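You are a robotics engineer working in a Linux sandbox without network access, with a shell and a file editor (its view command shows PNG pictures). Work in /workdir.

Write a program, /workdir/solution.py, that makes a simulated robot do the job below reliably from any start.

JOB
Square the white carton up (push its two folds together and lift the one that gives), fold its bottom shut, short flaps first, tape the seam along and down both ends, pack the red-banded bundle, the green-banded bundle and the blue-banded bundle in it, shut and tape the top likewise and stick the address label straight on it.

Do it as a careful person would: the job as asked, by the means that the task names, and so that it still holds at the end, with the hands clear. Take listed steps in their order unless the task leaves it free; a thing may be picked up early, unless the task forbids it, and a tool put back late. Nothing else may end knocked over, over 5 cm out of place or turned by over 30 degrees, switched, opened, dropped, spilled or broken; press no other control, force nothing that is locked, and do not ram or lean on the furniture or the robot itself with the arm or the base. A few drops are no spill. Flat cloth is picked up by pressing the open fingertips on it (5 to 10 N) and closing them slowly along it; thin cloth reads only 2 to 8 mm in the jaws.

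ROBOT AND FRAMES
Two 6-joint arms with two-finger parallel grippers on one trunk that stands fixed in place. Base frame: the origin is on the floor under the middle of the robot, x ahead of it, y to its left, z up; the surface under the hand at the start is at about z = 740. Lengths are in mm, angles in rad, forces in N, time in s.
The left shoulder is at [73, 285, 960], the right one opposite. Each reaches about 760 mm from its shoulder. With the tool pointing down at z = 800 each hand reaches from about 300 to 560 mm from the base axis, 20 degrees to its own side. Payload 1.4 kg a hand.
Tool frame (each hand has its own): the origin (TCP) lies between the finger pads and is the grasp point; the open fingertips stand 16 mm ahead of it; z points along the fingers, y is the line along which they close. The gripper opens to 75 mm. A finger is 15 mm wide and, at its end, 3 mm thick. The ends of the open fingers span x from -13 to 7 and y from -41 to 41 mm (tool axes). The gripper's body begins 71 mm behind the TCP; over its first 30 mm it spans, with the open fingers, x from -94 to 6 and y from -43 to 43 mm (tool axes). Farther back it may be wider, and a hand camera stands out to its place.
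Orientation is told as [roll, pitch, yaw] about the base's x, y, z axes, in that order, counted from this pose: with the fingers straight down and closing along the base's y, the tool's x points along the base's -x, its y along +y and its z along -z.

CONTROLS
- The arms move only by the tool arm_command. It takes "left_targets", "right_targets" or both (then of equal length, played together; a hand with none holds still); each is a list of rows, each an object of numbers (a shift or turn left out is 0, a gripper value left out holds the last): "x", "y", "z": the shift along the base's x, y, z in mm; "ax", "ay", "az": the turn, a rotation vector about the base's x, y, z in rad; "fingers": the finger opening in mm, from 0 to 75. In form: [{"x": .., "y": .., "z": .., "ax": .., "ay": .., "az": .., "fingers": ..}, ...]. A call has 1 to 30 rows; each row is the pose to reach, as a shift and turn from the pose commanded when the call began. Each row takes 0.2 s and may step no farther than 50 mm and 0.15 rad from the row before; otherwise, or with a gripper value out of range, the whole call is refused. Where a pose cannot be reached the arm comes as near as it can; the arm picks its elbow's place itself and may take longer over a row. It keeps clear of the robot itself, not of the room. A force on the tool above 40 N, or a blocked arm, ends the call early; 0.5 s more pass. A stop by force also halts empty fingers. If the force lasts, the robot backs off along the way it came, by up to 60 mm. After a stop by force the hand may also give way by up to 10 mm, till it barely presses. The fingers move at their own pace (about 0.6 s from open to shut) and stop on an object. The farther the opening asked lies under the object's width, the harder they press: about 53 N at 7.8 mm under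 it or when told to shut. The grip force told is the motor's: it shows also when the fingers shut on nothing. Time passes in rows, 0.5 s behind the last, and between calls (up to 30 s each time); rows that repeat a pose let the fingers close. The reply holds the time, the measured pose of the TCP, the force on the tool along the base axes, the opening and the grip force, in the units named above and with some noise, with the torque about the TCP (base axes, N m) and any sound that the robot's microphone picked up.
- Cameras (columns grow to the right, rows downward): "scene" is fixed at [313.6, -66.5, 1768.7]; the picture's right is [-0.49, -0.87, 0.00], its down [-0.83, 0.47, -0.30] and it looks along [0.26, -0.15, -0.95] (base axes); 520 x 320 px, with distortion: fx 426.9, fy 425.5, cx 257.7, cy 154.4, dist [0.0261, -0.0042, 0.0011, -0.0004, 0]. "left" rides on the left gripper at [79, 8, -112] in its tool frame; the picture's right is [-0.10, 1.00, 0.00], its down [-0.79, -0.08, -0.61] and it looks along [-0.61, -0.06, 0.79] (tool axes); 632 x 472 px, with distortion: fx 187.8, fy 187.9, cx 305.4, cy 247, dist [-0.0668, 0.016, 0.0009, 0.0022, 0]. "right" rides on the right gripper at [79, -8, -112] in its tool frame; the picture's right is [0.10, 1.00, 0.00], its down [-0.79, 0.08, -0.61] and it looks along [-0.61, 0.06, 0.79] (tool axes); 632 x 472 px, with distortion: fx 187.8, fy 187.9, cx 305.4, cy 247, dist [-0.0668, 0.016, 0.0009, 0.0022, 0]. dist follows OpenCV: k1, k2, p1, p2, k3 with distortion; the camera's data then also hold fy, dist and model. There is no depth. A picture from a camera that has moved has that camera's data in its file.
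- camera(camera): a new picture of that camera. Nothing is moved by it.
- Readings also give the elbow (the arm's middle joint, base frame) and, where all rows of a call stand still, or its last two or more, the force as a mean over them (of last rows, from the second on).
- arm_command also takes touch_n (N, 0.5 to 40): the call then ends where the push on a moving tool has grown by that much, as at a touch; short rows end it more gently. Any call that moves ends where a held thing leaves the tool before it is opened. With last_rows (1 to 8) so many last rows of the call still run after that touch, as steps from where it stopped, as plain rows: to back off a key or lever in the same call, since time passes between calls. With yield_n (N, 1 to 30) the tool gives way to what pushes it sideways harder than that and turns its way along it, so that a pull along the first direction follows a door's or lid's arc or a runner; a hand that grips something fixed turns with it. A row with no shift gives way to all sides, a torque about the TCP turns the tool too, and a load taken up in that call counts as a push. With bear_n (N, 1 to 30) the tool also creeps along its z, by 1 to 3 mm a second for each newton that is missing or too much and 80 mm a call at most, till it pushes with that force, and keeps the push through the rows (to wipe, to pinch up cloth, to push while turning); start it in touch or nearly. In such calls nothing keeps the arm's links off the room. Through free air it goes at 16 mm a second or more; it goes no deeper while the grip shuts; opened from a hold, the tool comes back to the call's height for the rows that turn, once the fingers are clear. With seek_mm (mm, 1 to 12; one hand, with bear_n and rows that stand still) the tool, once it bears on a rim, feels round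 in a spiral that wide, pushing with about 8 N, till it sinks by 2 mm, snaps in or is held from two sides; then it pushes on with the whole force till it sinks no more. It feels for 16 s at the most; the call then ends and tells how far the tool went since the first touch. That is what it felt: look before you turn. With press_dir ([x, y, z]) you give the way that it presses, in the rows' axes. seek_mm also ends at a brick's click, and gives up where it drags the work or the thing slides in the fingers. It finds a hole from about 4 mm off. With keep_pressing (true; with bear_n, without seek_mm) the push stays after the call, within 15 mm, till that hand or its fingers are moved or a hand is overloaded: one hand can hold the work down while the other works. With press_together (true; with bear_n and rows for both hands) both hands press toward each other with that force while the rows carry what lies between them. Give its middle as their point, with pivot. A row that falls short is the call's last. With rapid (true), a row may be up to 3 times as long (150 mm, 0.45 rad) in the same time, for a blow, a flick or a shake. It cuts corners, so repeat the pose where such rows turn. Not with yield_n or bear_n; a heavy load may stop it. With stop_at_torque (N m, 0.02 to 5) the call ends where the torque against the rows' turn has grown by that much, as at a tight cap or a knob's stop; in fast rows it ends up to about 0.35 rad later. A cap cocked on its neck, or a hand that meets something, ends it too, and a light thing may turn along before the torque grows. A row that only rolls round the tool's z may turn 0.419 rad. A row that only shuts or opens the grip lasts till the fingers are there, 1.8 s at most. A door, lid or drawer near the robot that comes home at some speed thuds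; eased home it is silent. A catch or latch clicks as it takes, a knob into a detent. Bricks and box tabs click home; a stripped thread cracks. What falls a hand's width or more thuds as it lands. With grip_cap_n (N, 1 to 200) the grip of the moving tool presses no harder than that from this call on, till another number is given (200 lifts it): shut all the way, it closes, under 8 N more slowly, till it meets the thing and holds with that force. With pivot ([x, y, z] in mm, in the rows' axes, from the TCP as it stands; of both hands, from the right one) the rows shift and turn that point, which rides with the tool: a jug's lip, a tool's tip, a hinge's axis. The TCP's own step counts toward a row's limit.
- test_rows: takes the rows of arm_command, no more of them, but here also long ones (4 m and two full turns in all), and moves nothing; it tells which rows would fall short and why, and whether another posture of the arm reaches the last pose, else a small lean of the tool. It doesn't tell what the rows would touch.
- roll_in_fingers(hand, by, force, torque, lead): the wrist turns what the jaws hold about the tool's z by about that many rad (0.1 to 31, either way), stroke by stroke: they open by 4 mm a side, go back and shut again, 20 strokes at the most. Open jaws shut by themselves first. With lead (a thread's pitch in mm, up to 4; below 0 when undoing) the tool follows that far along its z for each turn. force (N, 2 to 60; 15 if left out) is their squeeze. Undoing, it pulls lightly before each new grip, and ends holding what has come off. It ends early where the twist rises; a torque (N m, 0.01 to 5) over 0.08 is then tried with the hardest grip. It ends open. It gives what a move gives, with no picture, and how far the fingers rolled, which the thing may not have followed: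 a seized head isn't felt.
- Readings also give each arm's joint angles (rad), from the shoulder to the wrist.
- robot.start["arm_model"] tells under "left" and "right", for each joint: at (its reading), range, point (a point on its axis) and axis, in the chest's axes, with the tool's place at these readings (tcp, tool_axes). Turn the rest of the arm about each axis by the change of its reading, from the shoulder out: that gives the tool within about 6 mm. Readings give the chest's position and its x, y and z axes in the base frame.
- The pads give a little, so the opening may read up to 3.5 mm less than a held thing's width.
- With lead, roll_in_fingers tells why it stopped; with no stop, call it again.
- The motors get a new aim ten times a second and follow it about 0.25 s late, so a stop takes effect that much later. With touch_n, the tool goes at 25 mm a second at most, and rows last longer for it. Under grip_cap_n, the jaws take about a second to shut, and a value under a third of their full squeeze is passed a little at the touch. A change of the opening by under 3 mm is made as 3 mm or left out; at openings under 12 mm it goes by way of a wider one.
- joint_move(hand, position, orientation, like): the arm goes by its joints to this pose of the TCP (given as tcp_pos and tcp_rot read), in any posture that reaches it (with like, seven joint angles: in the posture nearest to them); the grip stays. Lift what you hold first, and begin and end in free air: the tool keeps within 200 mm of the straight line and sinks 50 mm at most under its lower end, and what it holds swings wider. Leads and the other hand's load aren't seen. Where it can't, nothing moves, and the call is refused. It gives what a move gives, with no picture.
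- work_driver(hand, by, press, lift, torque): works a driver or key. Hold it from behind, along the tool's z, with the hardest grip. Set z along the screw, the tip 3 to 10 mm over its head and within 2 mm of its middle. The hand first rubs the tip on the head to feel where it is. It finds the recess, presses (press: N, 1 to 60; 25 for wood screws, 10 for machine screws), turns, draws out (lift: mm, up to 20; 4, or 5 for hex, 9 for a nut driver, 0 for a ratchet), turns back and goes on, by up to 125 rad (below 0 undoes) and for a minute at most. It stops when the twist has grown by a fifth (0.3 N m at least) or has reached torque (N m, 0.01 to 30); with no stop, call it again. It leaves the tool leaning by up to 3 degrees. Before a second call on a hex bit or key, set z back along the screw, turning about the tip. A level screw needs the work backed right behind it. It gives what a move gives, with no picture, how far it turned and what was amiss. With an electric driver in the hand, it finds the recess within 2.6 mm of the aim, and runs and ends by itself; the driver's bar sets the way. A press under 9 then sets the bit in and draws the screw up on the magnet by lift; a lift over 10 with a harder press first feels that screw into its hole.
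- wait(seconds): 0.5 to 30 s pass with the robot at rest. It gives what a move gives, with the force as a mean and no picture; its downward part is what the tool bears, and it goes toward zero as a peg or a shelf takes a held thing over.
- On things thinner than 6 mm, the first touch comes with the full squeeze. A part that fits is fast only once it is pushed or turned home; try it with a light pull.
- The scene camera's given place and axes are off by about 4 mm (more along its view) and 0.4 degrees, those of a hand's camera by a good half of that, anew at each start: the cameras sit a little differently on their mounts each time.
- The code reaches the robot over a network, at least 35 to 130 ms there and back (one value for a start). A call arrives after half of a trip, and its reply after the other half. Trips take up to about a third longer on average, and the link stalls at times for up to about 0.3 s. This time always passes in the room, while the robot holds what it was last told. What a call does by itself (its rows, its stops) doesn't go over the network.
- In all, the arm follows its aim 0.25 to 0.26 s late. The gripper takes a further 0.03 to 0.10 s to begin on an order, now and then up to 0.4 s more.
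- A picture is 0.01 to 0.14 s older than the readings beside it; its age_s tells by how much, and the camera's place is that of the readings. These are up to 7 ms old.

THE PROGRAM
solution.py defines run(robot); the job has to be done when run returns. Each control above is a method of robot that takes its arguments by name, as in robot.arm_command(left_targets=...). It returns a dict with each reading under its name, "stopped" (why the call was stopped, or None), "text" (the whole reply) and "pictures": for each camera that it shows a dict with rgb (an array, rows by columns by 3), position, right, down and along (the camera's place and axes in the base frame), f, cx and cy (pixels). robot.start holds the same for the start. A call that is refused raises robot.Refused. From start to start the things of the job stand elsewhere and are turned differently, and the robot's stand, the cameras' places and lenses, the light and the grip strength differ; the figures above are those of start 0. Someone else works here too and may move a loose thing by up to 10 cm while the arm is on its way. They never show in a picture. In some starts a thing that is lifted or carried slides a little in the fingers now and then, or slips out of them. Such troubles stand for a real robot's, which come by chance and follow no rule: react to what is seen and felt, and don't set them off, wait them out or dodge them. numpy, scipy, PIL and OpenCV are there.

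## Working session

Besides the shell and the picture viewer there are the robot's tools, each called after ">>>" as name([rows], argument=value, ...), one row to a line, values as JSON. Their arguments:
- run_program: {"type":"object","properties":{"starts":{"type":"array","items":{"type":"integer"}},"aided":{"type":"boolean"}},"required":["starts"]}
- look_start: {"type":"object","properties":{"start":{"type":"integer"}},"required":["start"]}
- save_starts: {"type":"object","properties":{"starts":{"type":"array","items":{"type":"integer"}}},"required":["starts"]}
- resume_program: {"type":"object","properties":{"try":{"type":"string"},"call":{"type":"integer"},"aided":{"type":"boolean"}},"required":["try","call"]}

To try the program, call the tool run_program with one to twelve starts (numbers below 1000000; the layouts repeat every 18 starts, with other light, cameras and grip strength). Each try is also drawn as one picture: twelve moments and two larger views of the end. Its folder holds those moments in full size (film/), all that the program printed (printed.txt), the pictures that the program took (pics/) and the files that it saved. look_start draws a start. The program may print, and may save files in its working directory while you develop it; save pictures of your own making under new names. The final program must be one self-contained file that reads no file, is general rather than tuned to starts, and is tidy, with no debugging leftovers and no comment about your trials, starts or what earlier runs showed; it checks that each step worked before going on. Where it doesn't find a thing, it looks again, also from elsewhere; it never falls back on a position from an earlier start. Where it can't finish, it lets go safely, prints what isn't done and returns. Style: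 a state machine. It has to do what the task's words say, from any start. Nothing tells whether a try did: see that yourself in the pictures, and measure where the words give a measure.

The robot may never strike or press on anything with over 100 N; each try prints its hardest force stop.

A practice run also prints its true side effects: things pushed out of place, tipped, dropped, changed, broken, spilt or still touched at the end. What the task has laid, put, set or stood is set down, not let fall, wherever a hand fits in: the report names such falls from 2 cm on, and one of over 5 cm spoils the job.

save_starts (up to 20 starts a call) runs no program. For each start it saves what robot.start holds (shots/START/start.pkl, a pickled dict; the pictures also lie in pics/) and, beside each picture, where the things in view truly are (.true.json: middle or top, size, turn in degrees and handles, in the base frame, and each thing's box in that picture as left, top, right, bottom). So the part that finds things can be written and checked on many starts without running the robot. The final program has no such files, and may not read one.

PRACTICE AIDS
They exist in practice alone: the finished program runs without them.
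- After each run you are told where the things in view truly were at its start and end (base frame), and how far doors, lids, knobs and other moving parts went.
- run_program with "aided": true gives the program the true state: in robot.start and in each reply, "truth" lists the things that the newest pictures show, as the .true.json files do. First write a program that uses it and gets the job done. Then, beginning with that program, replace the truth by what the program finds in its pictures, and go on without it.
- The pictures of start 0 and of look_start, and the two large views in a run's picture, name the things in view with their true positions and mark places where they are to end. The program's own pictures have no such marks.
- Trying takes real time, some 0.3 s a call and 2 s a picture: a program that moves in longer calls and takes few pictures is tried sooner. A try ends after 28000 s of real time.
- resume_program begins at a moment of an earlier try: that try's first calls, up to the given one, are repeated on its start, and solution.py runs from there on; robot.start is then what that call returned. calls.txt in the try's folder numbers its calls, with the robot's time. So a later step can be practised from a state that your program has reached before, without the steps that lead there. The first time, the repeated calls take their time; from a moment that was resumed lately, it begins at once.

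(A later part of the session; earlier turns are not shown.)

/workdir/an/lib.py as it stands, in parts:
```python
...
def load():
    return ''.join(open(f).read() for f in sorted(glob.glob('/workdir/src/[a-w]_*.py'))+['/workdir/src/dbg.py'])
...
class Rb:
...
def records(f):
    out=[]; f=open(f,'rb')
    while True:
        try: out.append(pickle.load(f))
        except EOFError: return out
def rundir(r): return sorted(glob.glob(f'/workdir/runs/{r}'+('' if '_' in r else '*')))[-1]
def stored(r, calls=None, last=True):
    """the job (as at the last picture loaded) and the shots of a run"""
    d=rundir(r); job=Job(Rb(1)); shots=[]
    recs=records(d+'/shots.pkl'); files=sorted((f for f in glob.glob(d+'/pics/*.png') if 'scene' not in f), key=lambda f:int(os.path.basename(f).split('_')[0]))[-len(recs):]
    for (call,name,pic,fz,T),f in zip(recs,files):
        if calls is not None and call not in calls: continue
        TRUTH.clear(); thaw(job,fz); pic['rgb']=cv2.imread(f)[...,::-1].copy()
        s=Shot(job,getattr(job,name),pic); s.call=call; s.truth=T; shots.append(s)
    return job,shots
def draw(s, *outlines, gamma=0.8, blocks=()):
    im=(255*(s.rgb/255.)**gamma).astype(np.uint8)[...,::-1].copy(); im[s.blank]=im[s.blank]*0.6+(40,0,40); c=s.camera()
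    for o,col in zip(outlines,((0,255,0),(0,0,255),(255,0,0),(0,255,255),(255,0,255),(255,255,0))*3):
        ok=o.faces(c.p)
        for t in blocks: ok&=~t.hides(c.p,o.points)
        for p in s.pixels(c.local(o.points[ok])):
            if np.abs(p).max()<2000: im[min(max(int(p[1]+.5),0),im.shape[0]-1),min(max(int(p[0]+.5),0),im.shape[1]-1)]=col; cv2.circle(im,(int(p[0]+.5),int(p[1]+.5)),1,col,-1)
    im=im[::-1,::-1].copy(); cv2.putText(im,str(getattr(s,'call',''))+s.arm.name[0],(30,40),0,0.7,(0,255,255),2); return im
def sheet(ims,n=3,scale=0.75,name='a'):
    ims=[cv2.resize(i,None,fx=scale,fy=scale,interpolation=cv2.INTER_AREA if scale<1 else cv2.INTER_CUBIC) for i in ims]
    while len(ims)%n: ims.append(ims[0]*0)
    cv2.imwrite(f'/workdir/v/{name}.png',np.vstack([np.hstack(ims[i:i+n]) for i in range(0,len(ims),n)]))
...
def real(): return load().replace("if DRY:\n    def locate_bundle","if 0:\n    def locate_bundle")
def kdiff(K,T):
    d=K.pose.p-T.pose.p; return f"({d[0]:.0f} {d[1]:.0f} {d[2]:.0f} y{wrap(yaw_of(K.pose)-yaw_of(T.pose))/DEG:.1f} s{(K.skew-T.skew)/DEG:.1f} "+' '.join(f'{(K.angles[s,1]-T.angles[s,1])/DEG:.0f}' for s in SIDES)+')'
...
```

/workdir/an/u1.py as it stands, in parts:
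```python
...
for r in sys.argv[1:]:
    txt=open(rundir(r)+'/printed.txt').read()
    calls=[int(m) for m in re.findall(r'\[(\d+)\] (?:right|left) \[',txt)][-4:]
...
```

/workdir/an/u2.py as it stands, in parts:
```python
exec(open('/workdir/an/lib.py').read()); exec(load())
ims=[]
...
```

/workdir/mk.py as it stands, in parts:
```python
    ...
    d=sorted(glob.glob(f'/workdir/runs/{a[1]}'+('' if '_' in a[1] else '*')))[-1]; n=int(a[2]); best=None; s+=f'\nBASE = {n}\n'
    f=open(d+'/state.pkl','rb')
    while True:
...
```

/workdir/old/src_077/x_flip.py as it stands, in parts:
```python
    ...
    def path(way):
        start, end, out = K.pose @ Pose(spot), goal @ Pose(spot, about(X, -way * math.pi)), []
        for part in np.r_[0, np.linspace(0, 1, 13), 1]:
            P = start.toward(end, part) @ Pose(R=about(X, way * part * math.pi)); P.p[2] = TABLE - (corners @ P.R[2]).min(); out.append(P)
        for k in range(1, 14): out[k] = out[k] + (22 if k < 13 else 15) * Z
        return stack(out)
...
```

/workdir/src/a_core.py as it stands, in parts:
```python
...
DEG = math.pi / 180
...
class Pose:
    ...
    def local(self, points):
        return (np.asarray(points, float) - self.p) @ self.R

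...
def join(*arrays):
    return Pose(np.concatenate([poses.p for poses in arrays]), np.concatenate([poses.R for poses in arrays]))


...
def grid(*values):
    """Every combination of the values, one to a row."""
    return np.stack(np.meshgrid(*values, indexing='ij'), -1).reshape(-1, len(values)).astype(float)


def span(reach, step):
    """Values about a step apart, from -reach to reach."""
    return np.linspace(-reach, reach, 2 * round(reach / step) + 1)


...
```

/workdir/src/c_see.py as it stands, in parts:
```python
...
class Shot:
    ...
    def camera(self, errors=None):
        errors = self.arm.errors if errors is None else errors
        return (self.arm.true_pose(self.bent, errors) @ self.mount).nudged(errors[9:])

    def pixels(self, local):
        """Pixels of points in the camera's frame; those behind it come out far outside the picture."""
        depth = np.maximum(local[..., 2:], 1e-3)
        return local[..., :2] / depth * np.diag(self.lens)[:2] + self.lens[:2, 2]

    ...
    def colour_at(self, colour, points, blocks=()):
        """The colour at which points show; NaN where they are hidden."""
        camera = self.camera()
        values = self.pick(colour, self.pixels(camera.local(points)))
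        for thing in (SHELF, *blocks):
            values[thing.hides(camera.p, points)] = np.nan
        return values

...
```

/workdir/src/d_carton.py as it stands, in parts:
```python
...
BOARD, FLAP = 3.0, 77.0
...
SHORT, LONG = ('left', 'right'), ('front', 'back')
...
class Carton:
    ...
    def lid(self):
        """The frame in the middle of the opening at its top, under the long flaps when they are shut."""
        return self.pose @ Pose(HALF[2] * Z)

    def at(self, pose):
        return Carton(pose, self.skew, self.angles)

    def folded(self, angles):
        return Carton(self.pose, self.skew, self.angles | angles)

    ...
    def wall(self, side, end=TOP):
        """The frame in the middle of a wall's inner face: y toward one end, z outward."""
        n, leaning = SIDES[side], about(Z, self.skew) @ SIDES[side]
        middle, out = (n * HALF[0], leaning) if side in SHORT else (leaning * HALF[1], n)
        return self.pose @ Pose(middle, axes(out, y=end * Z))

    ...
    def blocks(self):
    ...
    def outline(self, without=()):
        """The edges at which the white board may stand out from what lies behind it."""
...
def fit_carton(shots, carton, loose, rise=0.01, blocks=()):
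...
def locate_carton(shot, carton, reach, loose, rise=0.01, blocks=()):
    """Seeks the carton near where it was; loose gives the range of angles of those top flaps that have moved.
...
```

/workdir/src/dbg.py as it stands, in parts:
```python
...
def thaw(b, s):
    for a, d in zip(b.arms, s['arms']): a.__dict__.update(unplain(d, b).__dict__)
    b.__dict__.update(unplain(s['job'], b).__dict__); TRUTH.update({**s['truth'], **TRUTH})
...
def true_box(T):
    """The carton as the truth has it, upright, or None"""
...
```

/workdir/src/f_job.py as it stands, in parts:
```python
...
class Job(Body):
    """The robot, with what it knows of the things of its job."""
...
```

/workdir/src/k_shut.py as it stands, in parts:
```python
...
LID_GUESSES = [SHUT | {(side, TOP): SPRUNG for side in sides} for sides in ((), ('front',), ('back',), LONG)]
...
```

View /workdir/v/a.png

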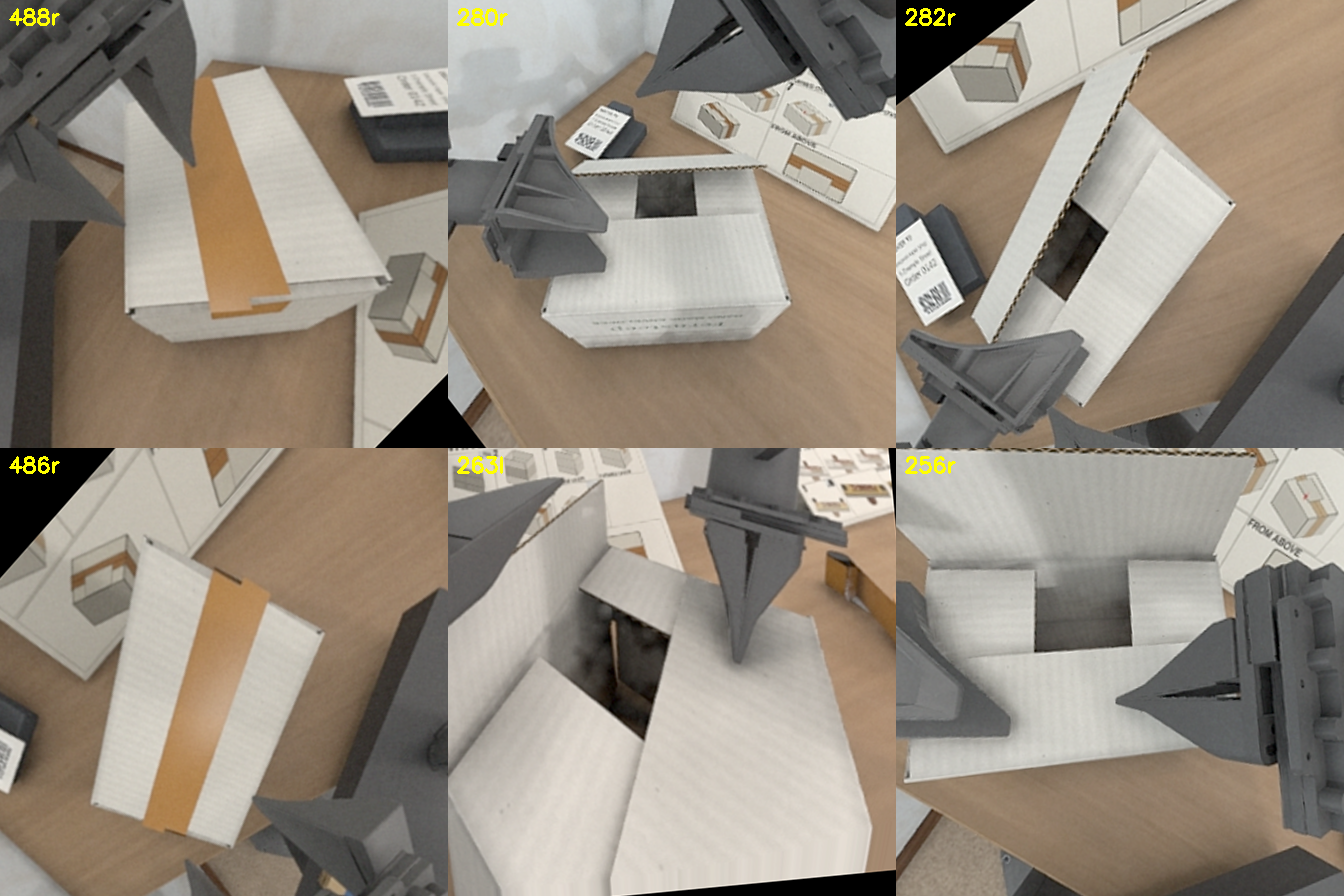

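```bash
cd /workdir; cat > an/u3.py <<'E'
exec(open('/workdir/an/lib.py').read()); exec(load())
import re
ims=[]
for d in sorted(glob.glob('/workdir/runs/'+sys.argv[1]+'_*')):
    r=os.path.basename(d); txt=open(d+'/printed.txt').read()
    for c,side in re.findall(r'\[(\d+)\] (right) \[',txt):
        job,(s,)=stored(r,[int(c)]); K=job.carton; cam=s.camera()
        u,v=np.meshgrid(np.arange(-80,80,1.),np.arange(65,-55,-1.))
        px=s.pixels(cam.local(K.wall(side).at(np.column_stack([u.ravel(),v.ravel(),0*u.ravel()+3])))).reshape(*u.shape,2).astype(np.float32)
        im=cv2.remap(s.rgb[...,::-1].copy(),px[...,0],px[...,1],cv2.INTER_LINEAR)
        for z in (53.5,28,15): im[int(65-z),:14]=(0,0,255)
        cv2.putText(im,r[-3:]+':'+c,(2,115),0,0.4,(255,0,0),1); ims.append(im)
sheet(ims,6,1.35)
E
python3 an/u3.py 120; grep -h -A3 " 140 -41 85" runs/120_*/printed.txt | grep "^   \[.*126" | sed 's/|.*|//' | paste - - | cut -c1-150
```

```text
   [351] 126.0 -41.0 85.0 -7.0  l-1,0,-3 r-3,-0,-2	   [352] 126.0 -13.0 85.0 -6.0 -1.0  l-1,1,-3 r-1,1,-4
   [632] 126.0 -41.0 85.0 -7.0  l2,-7,-5 r-2,-3,-1	   [633] 126.0 -13.0 85.0 -6.0 -1.0  l2,-7,-5 r-1,-1,2
   [304] 126.0 -41.0 85.0 -7.0  l-5,-3,-8 r-1,-1,1	   [305] 126.0 -13.0 85.0 -6.0 -1.0  l-5,-2,-8 r-2,-0,-1
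   [425] 126.0 -41.0 85.0 -7.0  l-3,6,-5 r-1,1,1	   [426] 126.0 -13.0 85.0 -6.0 -1.0  l-3,6,-5 r-1,2,-1
   [700] 126.0 -41.0 85.0 -7.0  l4,-5,-4 r-4,2,3	   [701] 126.0 -13.0 85.0 -6.0 -1.0  l4,-5,-4 r-2,4,5
   [339] 126.0 -41.0 85.0 -7.0  l1,-2,1 r-1,0,-1	   [340] 126.0 -13.0 85.0 -6.0 -1.0  l0,-2,1 r-1,-1,-4
   [621] 126.0 -41.0 85.0 -7.0  l-4,-0,-0 r-3,1,2	   [622] 126.0 -13.0 85.0 -6.0 -1.0  l-4,-0,-0 r-1,3,1
   [335] 126.0 -41.0 85.0 -7.0  l2,-2,2 r-1,-0,2	   [336] 126.0 -13.0 85.0 -6.0 -1.0  l1,-2,2 r-2,2,1
   [689] 126.0 -41.0 85.0 -7.0  l2,-7,-3 r-1,-1,-0	   [690] 126.0 -13.0 85.0 -6.0 -1.0  l2,-7,-3 r-0,-2,-4
   [372] 126.0 -41.0 85.0 -7.0  l3,-2,1 r-4,1,0	   [373] 126.0 -13.0 85.0 -6.0 -1.0  l2,-2,1 r-1,3,-1
   [660] 126.0 -41.0 85.0 -7.0  l-2,-3,-3 r-2,-1,-1	   [661] 126.0 -13.0 85.0 -6.0 -1.0  l-2,-2,-3 r-0,1,-2
   [333] 126.0 -41.0 85.0 -7.0  l-1,0,-3 r-0,-0,-1	   [334] 126.0 -13.0 85.0 -6.0 -1.0  l-1,0,-3 r-0,-1,-2
   [631] 126.0 -41.0 85.0 -7.0  l-5,-2,-2 r-1,3,1	   [632] 126.0 -13.0 85.0 -6.0 -1.0  l-5,-2,-2 r-7,14,15
   [442] 126.0 -41.0 85.0 -7.0  l1,-4,-2 r-0,2,4	   [443] 126.0 -13.0 85.0 -6.0 -1.0  l1,-4,-2 r-9,10,16
   [332] 126.0 -41.0 85.0 -7.0  l3,0,0 r-2,0,2	   [333] 126.0 -13.0 85.0 -6.0 -1.0  l0,2,0 r-2,-0,-0
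   [603] 126.0 -41.0 85.0 -7.0  l-2,-2,-1 r-4,1,-0	   [604] 126.0 -13.0 85.0 -6.0 -1.0  l-2,-2,-1 r-0,4,2
   [423] 126.0 -41.0 85.0 -7.0  l3,-6,-0 r-3,2,2	   [424] 126.0 -13.0 85.0 -6.0 -1.0  l3,-6,-0 r-0,4,-1
   [740] 126.0 -41.0 85.0 -7.0  l-3,-5,-4 r-1,-2,0	   [741] 126.0 -13.0 85.0 -6.0 -1.0  l-3,-5,-4 r-9,10,16
   [446] 126.0 -41.0 85.0 -7.0  l4,-2,1 r-3,3,1	   [447] 126.0 -13.0 85.0 -6.0 -1.0  l2,-1,1 r-2,6,5
   [744] 126.0 -41.0 85.0 -7.0  l5,-5,-5 r-2,-1,-1	   [745] 126.0 -13.0 85.0 -6.0 -1.0  l5,-5,-5 r-1,-1,0
   [395] 126.0 -41.0 85.0 -7.0  l-0,2,2 r-3,2,-1	   [396] 126.0 -13.0 85.0 -6.0 -1.0  l-1,3,2 r-1,2,-0
   [681] 126.0 -41.0 85.0 -7.0  l-5,4,3 r-3,1,-2	   [682] 126.0 -13.0 85.0 -6.0 -1.0  l-5,4,3 r-1,1,-2
```

View /workdir/v/a.png

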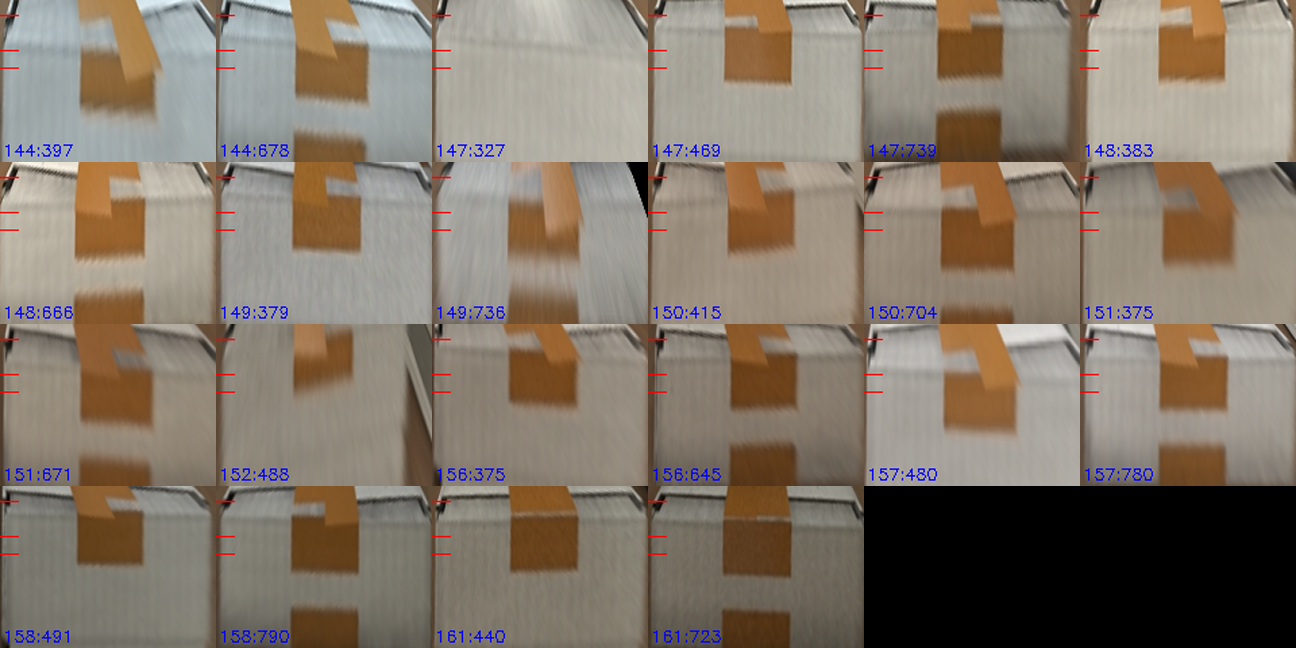

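```bash
cd /workdir; grep -n "sight_carton" runs/120_start147/printed.txt | sed -n 8,30p; echo; grep -h "sight_carton" runs/120_*/printed.txt | grep -c None;  grep "sight_carton.*None" runs/120_*/printed.txt | sed 's/runs.120_start//; s/.printed.txt://' | awk '{printf "%s:%s ", $1,$3}'; cat t.sh
```

```text
85:   sight_carton 206r (-17 -2 1 y-0.5 s-1 1 1 1 4)
88:   sight_carton 209r (-13 -7 1 y-0.4 s-0 -0 1 -0 2)
93:   sight_carton 224r (-15 -3 1 y-0.2 s-0 -1 -0 1 2)
94:   sight_carton 226r (-14 -1 1 y-0.5 s-1 -0 -1 1 3)
97:   sight_carton 228r (-14 -4 1 y-0.7 s-0 -0 -1 -0 4)
98:   sight_carton 230r (-15 -4 1 y-0.7 s-0 -1 -1 0 3)
103:   sight_carton 232r (-12 -5 -0 y-0.4 s0 -2 -0 -0 1)
105:   sight_carton 239r (-16 -5 2 y-0.2 s-2 -5 -2 0 1)
109:   sight_carton 256r (-11 22 -1 y-0.3 s-1 0 0 1 -2)
110:   sight_carton 263l (-9 40 -1 y0.4 s-1 0 0 -0 -1)
115:   sight_carton 280r (-16 -3 2 y-0.0 s0 0 0 -0 46)
116:   sight_carton 282r (-15 -3 2 y-0.5 s1 0 0 -0 46)
137:   sight_carton 323r (-13 -5 2 y1.9 s-0 2 2 37 46)
138:   sight_carton 325r (-14 -1 2 y-0.0 s0 2 2 37 46)
144:   sight_carton 332r (-17 -3 2 y-0.7 s-1 1 2 6 3)
145:   sight_carton 334r (-18 -8 2 y-0.6 s1 2 2 -1 -0)
148:   sight_carton 336r (-16 -2 2 y-0.6 s-0 1 2 4 -1)
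149:   sight_carton 338r (-17 -4 1 y-0.6 s-1 1 2 5 1)
160:   sight_carton 352r (-17 -3 2 y-0.3 s-0 2 2 5 1)
161:   sight_carton 354r (-16 0 1 y-0.0 s0 2 2 5 -0)
172:   sight_carton 369r (-16 -3 2 y-0.2 s-1 2 2 7 0)
173:   sight_carton 371r (-16 -2 2 y-0.6 s0 2 2 6 -1)
178:   sight_carton 373r (-15 -5 -1 y-0.6 s-1 2 2 4 -2)

43
144:173r 144:193l 144:283r 144:551r 144:565r 144:590l 146:242r 146:264l 146:460r 146:462r 147:390l 147:651l 149:643l 150:518l 151:225l 151:275l 152:187r 152:499r 152:521r 152:523r 152:529r 152:532r 152:535r 152:544r 152:546r 152:548r 152:556r 156:264r 157:196l 157:222r 157:236l 157:375r 157:514l 157:694l 158:262l 158:287r 158:347l 158:693l 161:168r 161:210l 161:281l 161:586r 161:773r #!/bin/bash
# t.sh RUN a b [width]: the printed lines between two calls
awk -v a=$2 -v b=$3 '{ if (match($0,/\[[0-9]+\]|^(STOP|SHORT|NEAR|LEAN|HEARD|  FAIL) [0-9]+/)) { s=substr($0,RSTART,RLENGTH); gsub(/[^0-9]/,"",s); c=s+0 } if (c>=a && c<=b) print }' /workdir/runs/$1/printed.txt | grep -v '^ *$' | grep -v sight_carton | sed 's/  */ /g; s/the commanded pose is now the measured one//; s/stopped in //' | cut -c1-${4:-150}
```

```bash
cd /workdir; cat src/c_see.py
```

```text
# ---------------------------------------------------------------- seeing

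def whiteness(rgb):
    return rgb.min(-1) / 80


def hues(rgb):
    """How much redder, and how much bluer, than green each pixel is."""
    logs = np.log(rgb + 10)
    return logs[..., 0] - logs[..., 1], logs[..., 2] - logs[..., 1]


def unlettered(values):
    """Fills in the thin white lettering on a coloured ground."""
    return cv2.morphologyEx(values, cv2.MORPH_CLOSE, np.ones((5, 5)))


def redness(rgb):
    red, blue = hues(rgb)
    return unlettered(np.maximum(red + 0.35 * np.minimum(blue, 0), 0.15))


def greenness(rgb):
    red, blue = hues(rgb)
    return unlettered(1.5 * np.maximum(-red - np.maximum(blue, 0), -0.1))


def blueness(rgb):
    return unlettered(np.maximum(-warmth(rgb), -0.2))


def warmth(rgb):
    red, blue = hues(rgb)
    return red - blue


def middle(values):
    """The median of those values that are known; NaN if there are too few."""
    values = np.ravel(values)
    return np.median(values[np.isfinite(values)]) if np.isfinite(values).sum() > 2 else np.nan


def mount_of(arm, picture):
    """The camera's pose in the tool frame."""
    return arm.read.inverse() @ Pose(picture['position'], axes(picture['along'], x=np.array(picture['right'])))


class Shot:
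    """A picture from a hand's camera, freed of its distortion, with the robot itself blanked out."""

    def __init__(self, body, arm, picture):
        self.arm, self.bent, self.mount = arm, arm.bent(), mount_of(arm, picture)
        lens = np.array([[picture['f'], 0, picture['cx']], [0, picture['fy'], picture['cy']], [0, 0, 1]])
        self.lens = lens + [[0, 0, 24], [0, 0, 16], [0, 0, 0]]
        height, width = picture['rgb'].shape[:2]
        self.size = (width + 48, height + 32)
        u, v = cv2.initUndistortRectifyMap(lens, np.array(picture['dist'], float), None, self.lens, self.size,
                                           cv2.CV_32FC1)
        self.rgb = cv2.remap(picture['rgb'], u, v, cv2.INTER_CUBIC, borderMode=cv2.BORDER_REPLICATE)
        self.blank = (u < 2) | (u > width - 3) | (v < 2) | (v > height - 3) | self.robot_in_view(body)
        self.blank[[0, -1]] = self.blank[:, [0, -1]] = True

    def robot_in_view(self, body):
        camera = self.camera()
        rows, columns = (np.arange(1.5, n, 4) for n in self.size[::-1])
        rays = unit(grid(rows, columns, [1])[:, [1, 0, 2]] @ np.linalg.inv(self.lens).T)
        covered = np.zeros(len(rays), bool)
        for arm in body.arms:
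            centres, radii = arm.balls(arm.q, arm.opening)
            centres, radii = camera.local(centres), radii + (4 if arm is self.arm else 10)
            apart = norm(centres)
            far = apart > radii + 26
            covered |= (rays @ centres[far].T > np.sqrt(apart[far] ** 2 - radii[far] ** 2)).any(-1)
        return cv2.resize(covered.reshape(len(rows), -1).astype(np.uint8), self.size) > 0

    def camera(self, errors=None):
        errors = self.arm.errors if errors is None else errors
        return (self.arm.true_pose(self.bent, errors) @ self.mount).nudged(errors[9:])

    def pixels(self, local):
        """Pixels of points in the camera's frame; those behind it come out far outside the picture."""
        depth = np.maximum(local[..., 2:], 1e-3)
        return local[..., :2] / depth * np.diag(self.lens)[:2] + self.lens[:2, 2]

    @lru_cache(maxsize=26)
    def layer(self, colour, blur):
        """A measure of colour at each pixel; NaN where the picture is blank."""
        values = colour(cv2.GaussianBlur(self.rgb.astype(np.float32), (0, 0), 0.6))
        return np.where(self.blank, np.float32('nan'), cv2.GaussianBlur(values, (0, 0), blur or 0.1))

    def pick(self, colour, pixels, blur=1):
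        u, v = (np.clip(pixels[..., k] + 0.5, 0, self.size[k] - 1).astype(np.int32) for k in (0, 1))
        return self.layer(colour, blur)[v, u]

    def colour_at(self, colour, points, blocks=()):
        """The colour at which points show; NaN where they are hidden."""
        camera = self.camera()
        values = self.pick(colour, self.pixels(camera.local(points)))
        for thing in (SHELF, *blocks):
            values[thing.hides(camera.p, points)] = np.nan
        return values

    def trace(self, outline, camera):
        """Where the points of an outline show, and the outward normals of their edges in the picture."""
        at, ahead, beside = (self.pixels(camera.local(outline.points + d)) for d in (0, outline.along, outline.out))
        normal = unit((ahead - at)[:, ::-1] * [1, -1] + 1e-9)
        return at, normal * np.sign(((beside - at) * normal).sum(-1))[:, None]

    def edges(self, outline, camera, radius, blocks=()):
        """Seeks the steepest fall of colour across an outline, within a radius in pixels.

        Gives the numbers of the points for which one is found, its pixels and normals, and how many were in view.
        """
        at, normal = self.trace(outline, camera)
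        shown = outline.faces(camera.p) & np.isfinite(self.pick(outline.colour, at, 0))
        for thing in (SHELF, *blocks):
            shown &= ~thing.hides(camera.p, outline.points)
        index, steps = np.flatnonzero(shown), span(radius + 0.75, 0.25)
        line = at[index, None] + steps[:, None] * normal[index, None]
        values = map_coordinates(self.layer(outline.colour, 0), [line[..., 1], line[..., 0]], order=1, cval=np.nan)
        fall, steps = np.nan_to_num(values[:, :-6] - values[:, 6:]), steps[3:-3]
        peak, top = fall.argmax(1), fall.max(1)
        weight = np.clip(fall - 0.7 * top[:, None], 0, None) * (np.abs(steps - steps[peak][:, None]) < 2)
        found = at[index] + ((weight * steps).sum(1) / (weight.sum(1) + 1e-9))[:, None] * normal[index]
        good = (top > 0.14) & (peak > 0) & (peak < len(steps) - 1)
        return index[good], found[good], normal[index[good]], len(index)


class Outline:
    """Points on the edges at which a colour falls off.

    Each comes with the way along its edge, the way out of its face, that face's normal, and the normal of
    a like face across the edge (or zero), which has to be turned away for the edge to show.
    """

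    def __init__(self, colour, rows):
        self.colour, self.rows = colour, np.reshape(rows, (-1, 5, 3))
        self.points, self.along, self.out, self.face, self.across = self.rows.transpose(1, 0, 2)

    def __add__(self, other):
        return Outline(self.colour, np.vstack([self.rows, other.rows]))

    def __getitem__(self, index):
        return Outline(self.colour, self.rows[index])

    def at(self, pose):
        rows = self.rows @ pose.R.T
        rows[:, 0] += pose.p
        return Outline(self.colour, rows)

    def beside(self, normal):
        """The same edges with a like face of this normal across them."""
        rows = self.rows.copy()
        rows[:, 4] = normal
        return Outline(self.colour, rows)

    def faces(self, eye):
        """Which points are turned so that they show from an eye (or an array of eyes)."""
        return ((eye @ self.face.T > (self.points * self.face).sum(-1))
                & (eye @ self.across.T <= (self.points * self.across).sum(-1)))


def edge(a, b, out, face=Z, across=(0, 0, 0), spacing=5.0):
    """The rows of an outline for one straight edge."""
    a, b = np.array(a, float), np.array(b, float)
    count = max(1, round(norm(b - a) / spacing) - 1)
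    return [(a + (b - a) * (k + 1) / (count + 1), unit(b - a), out, face, across) for k in range(count)]


def rectangle(low, high, z, spacing=5.0):
    """The rows of an outline for a level rectangle."""
    (x0, y0), (x1, y1) = low, high
    return [row for a, b, out in (((x0, y0), (x1, y0), -Y), ((x1, y0), (x1, y1), X), ((x1, y1), (x0, y1), Y),
                                  ((x0, y1), (x0, y0), -X)) for row in edge((*a, z), (*b, z), out, spacing=spacing)]


def support(shots, outline, poses, gap):
    """How much the colour falls across an outline, from a gap inside to a gap outside, at each of the poses."""
    total = np.zeros(len(poses.p))
    pairs = np.vstack([outline.points - gap * outline.out, outline.points + gap * outline.out])
    for shot in shots:
        seen = shot.camera().inverse() @ poses
        blur = int(np.clip(0.6 * gap * shot.lens[0, 0] / np.median(norm(seen.at(pairs.mean(0)))), 1, 5))
        for part in np.array_split(np.arange(len(total)), len(total) * len(pairs) // 200000 + 1):
            inner, outer = np.split(shot.pick(outline.colour, shot.pixels(seen[part].at(pairs)), blur), 2, -1)
            shown = outline.faces(seen[part].inverse().p)
            total[part] += np.nansum(np.clip(inner - outer, -0.4, 0.7) * shown, -1)
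    return total


def search(shots, outline, pose, reach, swing, step, pull=0.0):
    """The pose with the most support for an outline, within a reach (x, y) and a swing (degrees) of a first one.

    Pull is the support that the square of the distance from the first one costs.
    """
    per_mm = 1.3 / DEG / norm(outline.points[:, :2]).max()
    changes = grid(*(span(r, step) for r in np.broadcast_to(reach, 2)), span(swing, step * per_mm))
    thinned = outline[np.unique(np.linspace(0, len(outline.points) - 1, max(40, 2000000 // len(changes))).astype(int))]
    scores = support(shots, thinned, slid(pose, changes), 0.8 * step) - pull * norm(changes[:, :2]) ** 2
    while step > 2.5:
        step /= 2
        near = grid(*[(-step, 0, step)] * 3) * [1, 1, per_mm * (swing > 0)]
        changes = np.unique(np.round((changes[np.argsort(-scores)[:16], None] + near).reshape(-1, 3), 3), axis=0)
        scores = support(shots, outline, slid(pose, changes), max(step, 2.5)) - pull * norm(changes[:, :2]) ** 2
    return slid(pose, changes[scores.argmax()])


def fit(shots, model, spread, blocks=(), radii=(5, 3, 2)):
    """Fits the unknowns of a model, which gives an outline for them, to the edges in pictures.

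    Gives the unknowns, their doubt, and the part of the outline in view that lies on an edge.
    """
    x, cameras = np.zeros(len(spread)), [shot.camera() for shot in shots]
    for radius in radii:
        outline = model(x)
        marks = [shot.edges(outline, camera, radius, blocks) for shot, camera in zip(shots, cameras)]

        def misfit(unknowns):
            points = model(unknowns).points
            return np.concatenate([((shot.pixels(camera.local(points[index])) - found) * normal).sum(-1)
                                   for shot, camera, (index, found, normal, _) in zip(shots, cameras, marks)])

        x, doubt = solve(misfit, x, spread, max(0.6, radius / 5), 4)
    return x, doubt, (np.abs(misfit(x)) < 1.3).sum() / max(sum(mark[3] for mark in marks), 20)


def locate(shots, outline, pose, reach, swing, step, blocks=(), rise=0.01):
    """Seeks a rigid thing that lies level. Gives its pose and how much of it was found, 0 if too little.

    Rise is the doubt about its height, as the arm that carries the camera sees it.
    """
    pose = search(shots, outline, pose, reach, swing, step)
    x, doubt, part = fit(shots, lambda x: outline.at(slid(pose, x[:3]) + x[3] * Z), (8, 8, 6, rise), blocks)
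    return slid(pose, x[:3]) + x[3] * Z, part * (doubt[:3].max() < 2 + rise / 3)


def locate_held(shot, outline, hold, doubt, arm=None, reach=(24, 15)):
    """The tool's pose in the frame of a thing that may have slid, and tipped by some degrees, in the fingers."""
    tool, own = (arm or shot.arm).true_pose(), outline.at(hold.inverse())
    changes, found = grid(span(reach[0], 3), [0], span(reach[1], 3), span(4 * int(doubt), 4)), []
    slips = Pose(changes[:, :3], about(Y, changes[:, 3] * DEG))
    scores = support([shot], own, tool @ slips, 2.5) * (1 - norm(changes) / 150)
    for slip in [slips[k] for k in np.argsort(-scores)[:3]] + [Pose()]:
        x, _, part = fit([shot], lambda x: own.at(tool @ slip.nudged(x)), (4, 0.7, 2 * doubt, 0.2, doubt, 0.4),
                         radii=(8, 5, 3, 2))
        found.append((part - norm(slip.nudged(x).p) / 200, hold @ slip.nudged(x).inverse()))
    part, seen = max(found, key=lambda one: one[0])
    return seen if part > 0.4 else None


def sighting(shot, outline):
    """Lays an outline on a picture whose camera may be some degrees off; gives the edges found, or None."""
    camera = shot.camera()
    change = grid([0], [0], [0], span(7.2, 1.2), span(7.2, 1.2), span(5, 2.5))
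    turned = Pose(camera.p, camera.R @ turn(change[:, 3:] * DEG))
    change = change[support([shot], outline[::2], camera @ turned.inverse(), 5).argmax()]
    for radius in (8, 5, 3, 2):
        index, found, normal, shown = shot.edges(outline, camera.nudged(change), radius)
        if len(index) < max(40, 0.45 * shown):
            return None

        def misfit(x):
            return ((shot.pixels(camera.nudged(x).local(outline.points[index])) - found) * normal).sum(-1)

        change = solve(misfit, change, [15] * 3 + [4] * 3, max(0.4, radius / 6), 4)[0]
    return (shot, index, found, normal) if np.median(np.abs(misfit(change))) < 0.5 else None


def calibrate(sightings, outline, pose):
    """Finds the errors of the arms, and the pose of a thing on the table, from its outline in many pictures."""
    arms = list({shot.arm: None for shot, *_ in sightings})

    def misfit(x):
        points, parts = slid(pose, x[:3]).at(outline.points), []
        for shot, index, found, normal in sightings:
            camera = shot.camera(x[3:].reshape(-1, 15)[arms.index(shot.arm)])
            parts.append(((shot.pixels(camera.local(points[index[::2]])) - found[::2]) * normal[::2]).sum(-1))
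        return np.concatenate(parts)

    spread = np.array([40, 40, 8] + ([1.5] * 6 + [12, 4, 2] + [2.5] * 3 + [0.2] * 3) * len(arms)) / 1.5
    x = solve(misfit, np.zeros(len(spread)), spread, 0.4, 9)[0]
    for arm, errors in zip(arms, x[3:].reshape(-1, 15)):
        arm.errors = errors
    return slid(pose, x[:3]), np.median(np.abs(misfit(x)))
```

```bash
cd /workdir; cat > an/u4.py <<'E'
exec(open('/workdir/an/lib.py').read()); exec(real())
import re
def stored_all(r,calls):
    for c in calls:
        job,(s,)=stored(r,[c]); yield job,s
ims=[]
for a in sys.argv[1:]:
    r,c=a.split(':'); job,(s,)=stored('120_start'+r,[int(c)]); K=job.carton; T=true_box(s.truth)
    others=[t for n,t in job.things.items() if not n.startswith(('carton','wall'))]
    print(a,'prior',kdiff(K,T))
    for reach in (30,45,60):
        F,part=locate_carton(s,K,reach,{},4,others); print('  ',reach,kdiff(F,T),round(part,2))
        if reach==30: F0=F
    G,part=fit_carton([s],K.at(T.pose+[-14,-3,0]),{},4,others); print('   true',kdiff(G,T),round(part,2))
    ims.append(draw(s,F0.outline(),G.outline(),blocks=G.blocks().values()))
sheet(ims,2,1.0)
E
python3 an/u4.py 147:256 147:263 146:242 146:264
```

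```text
147:256 prior (-18 22 1 y-5.2 s-2 0 0 1 0)
   30 (-11 22 -1 y-0.3 s-1 0 0 1 -2) 0.68
   45 (-12 14 -0 y-0.3 s-1 0 0 1 -2) 0.0
   60 (-11 24 -1 y-0.2 s-1 0 0 1 -2) 0.64
   true (-16 -5 -1 y-0.3 s-1 0 0 1 -2) 0.73
147:263 prior (-11 23 2 y-0.2 s-1 0 0 -0 -2)
   30 (-9 40 -1 y0.4 s-1 0 0 -0 -1) 0.39
   45 (-15 1 -3 y0.5 s-0 0 0 -0 -2) 0.48
   60 (-15 -4 -3 y0.7 s-0 0 0 -0 -2) 0.61
   true (-15 -5 -4 y0.7 s-0 0 0 -0 -2) 0.62
146:242 prior (-27 -20 1 y2.5 s0 -8 -19 1 7)
   30 (-12 3 1 y-0.1 s0 -8 -19 1 6) 0.34
   45 (-11 3 1 y-0.1 s-0 -8 -19 1 6) 0.3
   60 (-12 3 1 y-0.1 s0 -8 -19 1 6) 0.34
   true (-13 -2 1 y0.5 s1 -8 -19 1 6) 0.21
146:264 prior (-18 -3 2 y-0.5 s0 0 0 -0 8)
   30 (-16 2 -3 y-0.0 s0 0 0 -0 7) 0.32
   45 (-17 1 -0 y-0.4 s0 0 0 -0 8) 0.24
   60 (-17 -7 -4 y-0.2 s-0 0 0 -0 8) 0.39
   true (-16 -2 -5 y-0.3 s0 0 0 -0 6) 0.32
```

View /workdir/v/a.png

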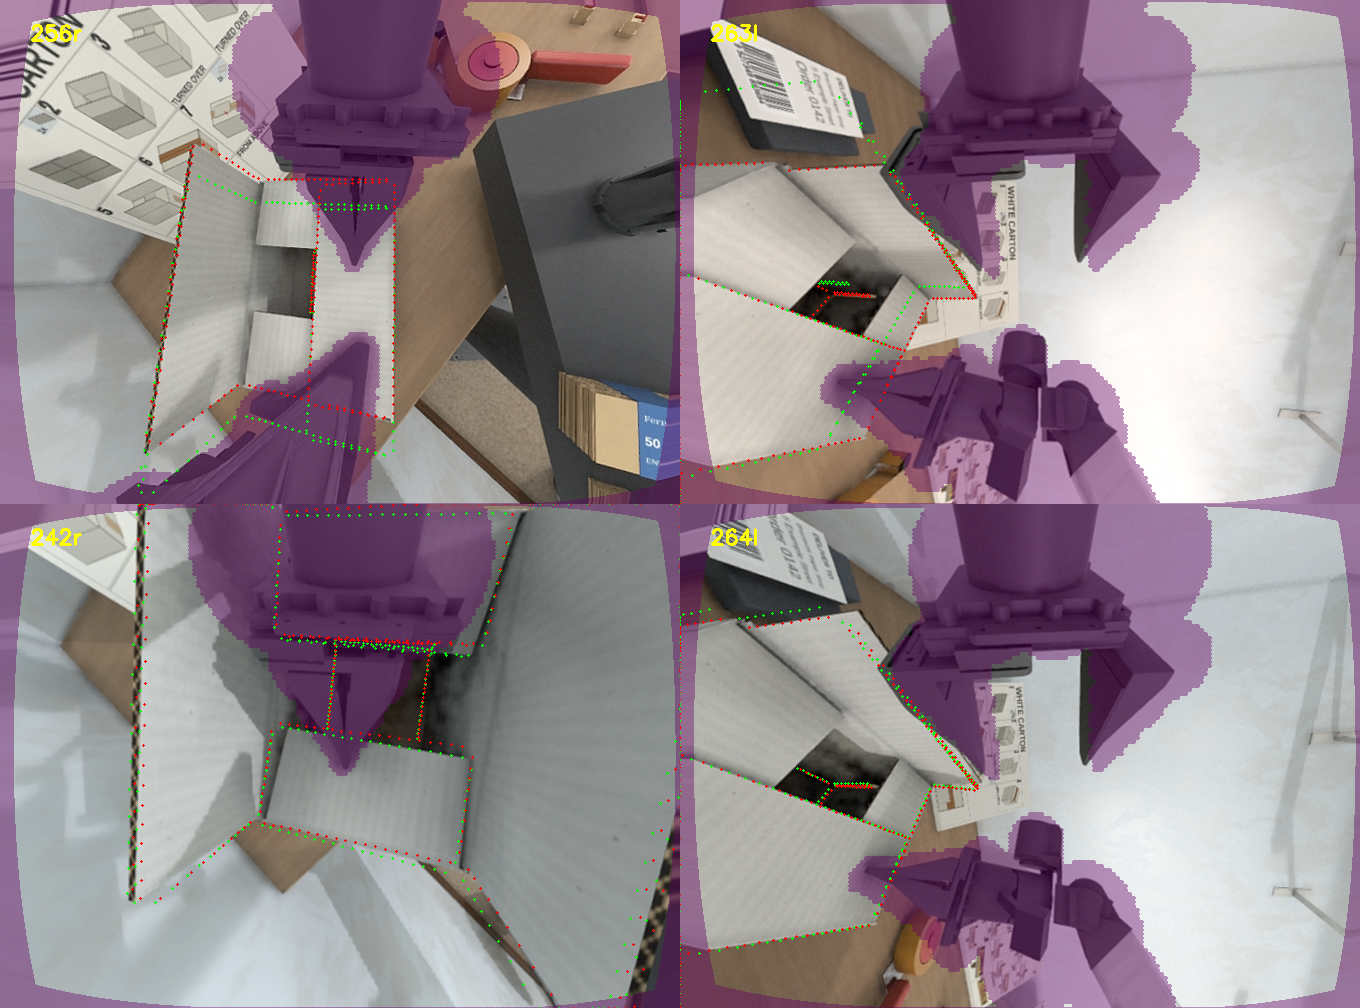

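```bash
cd /workdir; cat > an/u5.py <<'E'
exec(open('/workdir/an/lib.py').read()); exec(real())
import re,time
from multiprocessing import Pool
def one(a):
    r,c=a; job,(s,)=stored(r,[c]); K=job.carton; T=true_box(s.truth)
    others=[t for n,t in job.things.items() if not n.startswith(('carton','wall'))]
    out=f"{r[-3:]}:{c} F{T.angles['front',1]/DEG:.0f} B{T.angles['back',1]/DEG:.0f} "
    for loose in ({},dict.fromkeys(LONG,(34,62))):
        out+=' | '+' '.join(f"{p:.2f}" for F,p in (locate_carton(s,K.folded(g),45,loose,0.01,others) for g in LID_GUESSES))
    return out
jobs=[('120_start147',c) for c in (280,282,323,325)]+[('120_start146',c) for c in (433,435)]
for d in sorted(glob.glob('/workdir/runs/120_*'))[::2]:
    txt=open(d+'/printed.txt').read()
    jobs+=[(os.path.basename(d),int(c)) for c in re.findall(r'\[(\d+)\] shut',txt)]
t=time.time()
with Pool(2) as p: print('\n'.join(p.map(one,jobs)))
print(time.time()-t)
E
OMP_NUM_THREADS=1 OPENBLAS_NUM_THREADS=1 python3 an/u5.py
```

```text
147:280 F90 B44  | 0.78 0.63 0.53 0.42 | 0.78 0.72 0.58 0.52
147:282 F90 B44  | 0.80 0.50 0.52 0.36 | 0.80 0.71 0.72 0.69
147:323 F53 B44  | 0.46 0.38 0.33 0.53 | 0.46 0.43 0.49 0.59
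147:325 F53 B44  | 0.68 0.72 0.56 0.54 | 0.68 0.71 0.83 0.71
146:433 F52 B52  | 0.59 0.56 0.55 0.68 | 0.59 0.56 0.44 0.71
146:435 F52 B52  | 0.30 0.53 0.35 0.52 | 0.30 0.00 0.36 0.35
144:311 F90 B90  | 0.83 0.48 0.55 0.41 | 0.83 0.85 0.56 0.52
144:609 F89 B90  | 0.86 0.69 0.53 0.49 | 0.86 0.71 0.61 0.52
147:282 F90 B44  | 0.80 0.50 0.52 0.36 | 0.80 0.71 0.72 0.69
147:408 F90 B90  | 0.61 0.48 0.57 0.38 | 0.61 0.43 0.68 0.43
147:669 F90 B90  | 0.79 0.72 0.41 0.50 | 0.79 0.80 0.42 0.12
149:292 F90 B90  | 0.85 0.77 0.41 0.45 | 0.85 0.81 0.44 0.29
149:662 F90 B90  | 0.84 0.63 0.54 0.48 | 0.84 0.76 0.54 0.52
151:297 F90 B90  | 0.84 0.62 0.57 0.54 | 0.84 0.65 0.70 0.51
151:611 F90 B90  | 0.87 0.72 0.53 0.48 | 0.87 0.72 0.46 0.58
156:291 F90 B90  | 0.90 0.76 0.59 0.37 | 0.90 0.77 0.60 0.45
156:577 F90 B90  | 0.86 0.66 0.52 0.41 | 0.86 0.85 0.68 0.67
158:419 F90 B90  | 0.71 0.70 0.35 0.50 | 0.71 0.81 0.37 0.34
158:713 F90 B90  | 0.87 0.64 0.52 0.42 | 0.87 0.86 0.53 0.58
26.370820999145508
```

```bash
cd /workdir; cat > an/u6.py <<'E'
exec(open('/workdir/an/lib.py').read()); exec(real())
import re,time
from multiprocessing import Pool
def one(a):
    r,c=a; calls=[x[0] for x in records(rundir(r)+'/shots.pkl') if x[0]<=c][-2:]
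    job=state(r,c); K=job.carton; out=f"{r[-3:]}:{c}"
    for k in calls:
        _,(s,)=stored(r,[k]); T=true_box(s.truth)
        w=s.colour_at(whiteness,K.lid.at(grid(span(28,7),span(66,3),[BOARD])))
        ref=np.nanpercentile(w,80)
        out+=f" | F{T.angles['front',1]/DEG:.0f} B{T.angles['back',1]/DEG:.0f} nan{np.isnan(w).mean():.1f} "+' '.join(f'{(w<f*ref).mean():.2f}' for f in (0.5,0.65,0.75))
    return out
def state(r,call):
    job=Job(Rb(1)); rec=[x for x in records(rundir(r)+'/state.pkl') if x[0]<=call][-1]; thaw(job,pickle.loads(rec[2])); return job
jobs=[('120_start147',c) for c in (330,334,338,354)]+[('120_start146',c) for c in (438,442,446)]
for d in sorted(glob.glob('/workdir/runs/120_*')):
    txt=open(d+'/printed.txt').read()
    jobs+=[(os.path.basename(d),int(c)) for c in re.findall(r'\[(\d+)\] shut',txt)]
with Pool(2) as p: print('\n'.join(p.map(one,jobs)))
E
OMP_NUM_THREADS=1 OPENBLAS_NUM_THREADS=1 python3 an/u6.py 2>&1 | tail -40
```

```text
147:330 | F53 B44 nan0.0 0.40 0.42 0.43 | F53 B44 nan0.3 0.43 0.44 0.46
147:334 | F53 B44 nan0.0 0.36 0.37 0.38 | F53 B44 nan0.0 0.40 0.40 0.42
147:338 | F53 B44 nan0.0 0.42 0.42 0.43 | F53 B44 nan0.0 0.17 0.18 0.18
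147:354 | F52 B44 nan0.0 0.04 0.05 0.06 | F52 B44 nan0.0 0.13 0.15 0.23
146:438 | F52 B52 nan0.0 0.31 0.31 0.32 | F52 B52 nan0.0 0.27 0.28 0.29
146:442 | F52 B52 nan0.0 0.31 0.33 0.55 | F52 B52 nan0.0 0.29 0.31 0.32
146:446 | F52 B52 nan0.0 0.29 0.30 0.32 | F52 B52 nan0.0 0.23 0.24 0.26
144:311 | F90 B90 nan0.1 0.00 0.00 0.02 | F90 B90 nan0.2 0.00 0.00 0.00
144:609 | F89 B90 nan0.1 0.00 0.00 0.00 | F89 B90 nan0.7 0.00 0.00 0.00
146:283 | F90 B90 nan0.1 0.00 0.01 0.01 | F90 B90 nan0.1 0.00 0.00 0.01
146:501 | F90 B90 nan0.1 0.00 0.00 0.01 | F90 B90 nan0.1 0.00 0.01 0.02
147:282 | F90 B44 nan0.0 0.42 0.43 0.44 | F90 B44 nan0.0 0.33 0.34 0.36
147:408 | F90 B90 nan0.1 0.00 0.00 0.01 | F90 B90 nan0.4 0.00 0.00 0.00
147:669 | F90 B90 nan0.1 0.00 0.00 0.01 | F90 B90 nan0.1 0.00 0.00 0.02
148:300 | F90 B90 nan0.1 0.00 0.01 0.07 | F90 B90 nan0.1 0.00 0.01 0.04
148:600 | F90 B90 nan0.3 0.00 0.00 0.00 | F90 B90 nan0.3 0.00 0.00 0.00
149:292 | F90 B90 nan0.1 0.00 0.00 0.02 | F90 B90 nan0.0 0.00 0.00 0.02
149:662 | F90 B90 nan0.2 0.00 0.00 0.01 | F90 B90 nan0.2 0.00 0.00 0.02
150:345 | F90 B90 nan0.1 0.00 0.00 0.01 | F90 B90 nan0.2 0.00 0.00 0.00
150:634 | F90 B90 nan0.1 0.00 0.00 0.00 | F90 B90 nan0.1 0.00 0.00 0.01
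151:297 | F90 B90 nan0.2 0.00 0.00 0.01 | F90 B90 nan0.1 0.00 0.00 0.02
151:611 | F90 B90 nan0.1 0.00 0.00 0.02 | F90 B90 nan0.6 0.00 0.00 0.00
152:412 | F90 B90 nan0.1 0.00 0.00 0.05 | F90 B90 nan0.1 0.00 0.00 0.02
156:291 | F90 B90 nan0.1 0.00 0.00 0.03 | F90 B90 nan0.7 0.00 0.00 0.00
156:577 | F90 B90 nan0.0 0.00 0.00 0.00 | F90 B90 nan0.1 0.00 0.00 0.00
157:403 | F90 B90 nan0.1 0.00 0.00 0.02 | F90 B90 nan0.1 0.00 0.00 0.00
157:714 | F90 B90 nan0.1 0.00 0.00 0.00 | F90 B90 nan0.1 0.00 0.00 0.00
158:419 | F90 B90 nan0.1 0.00 0.00 0.00 | F90 B90 nan0.1 0.00 0.00 0.00
158:713 | F90 B90 nan0.2 0.00 0.00 0.00 | F90 B90 nan0.6 0.00 0.00 0.00
161:347 | F90 B90 nan0.2 0.00 0.00 0.00 | F90 B90 nan0.1 0.00 0.01 0.05
161:662 | F90 B90 nan0.1 0.00 0.00 0.01 | F90 B90 nan0.1 0.00 0.00 0.00
```

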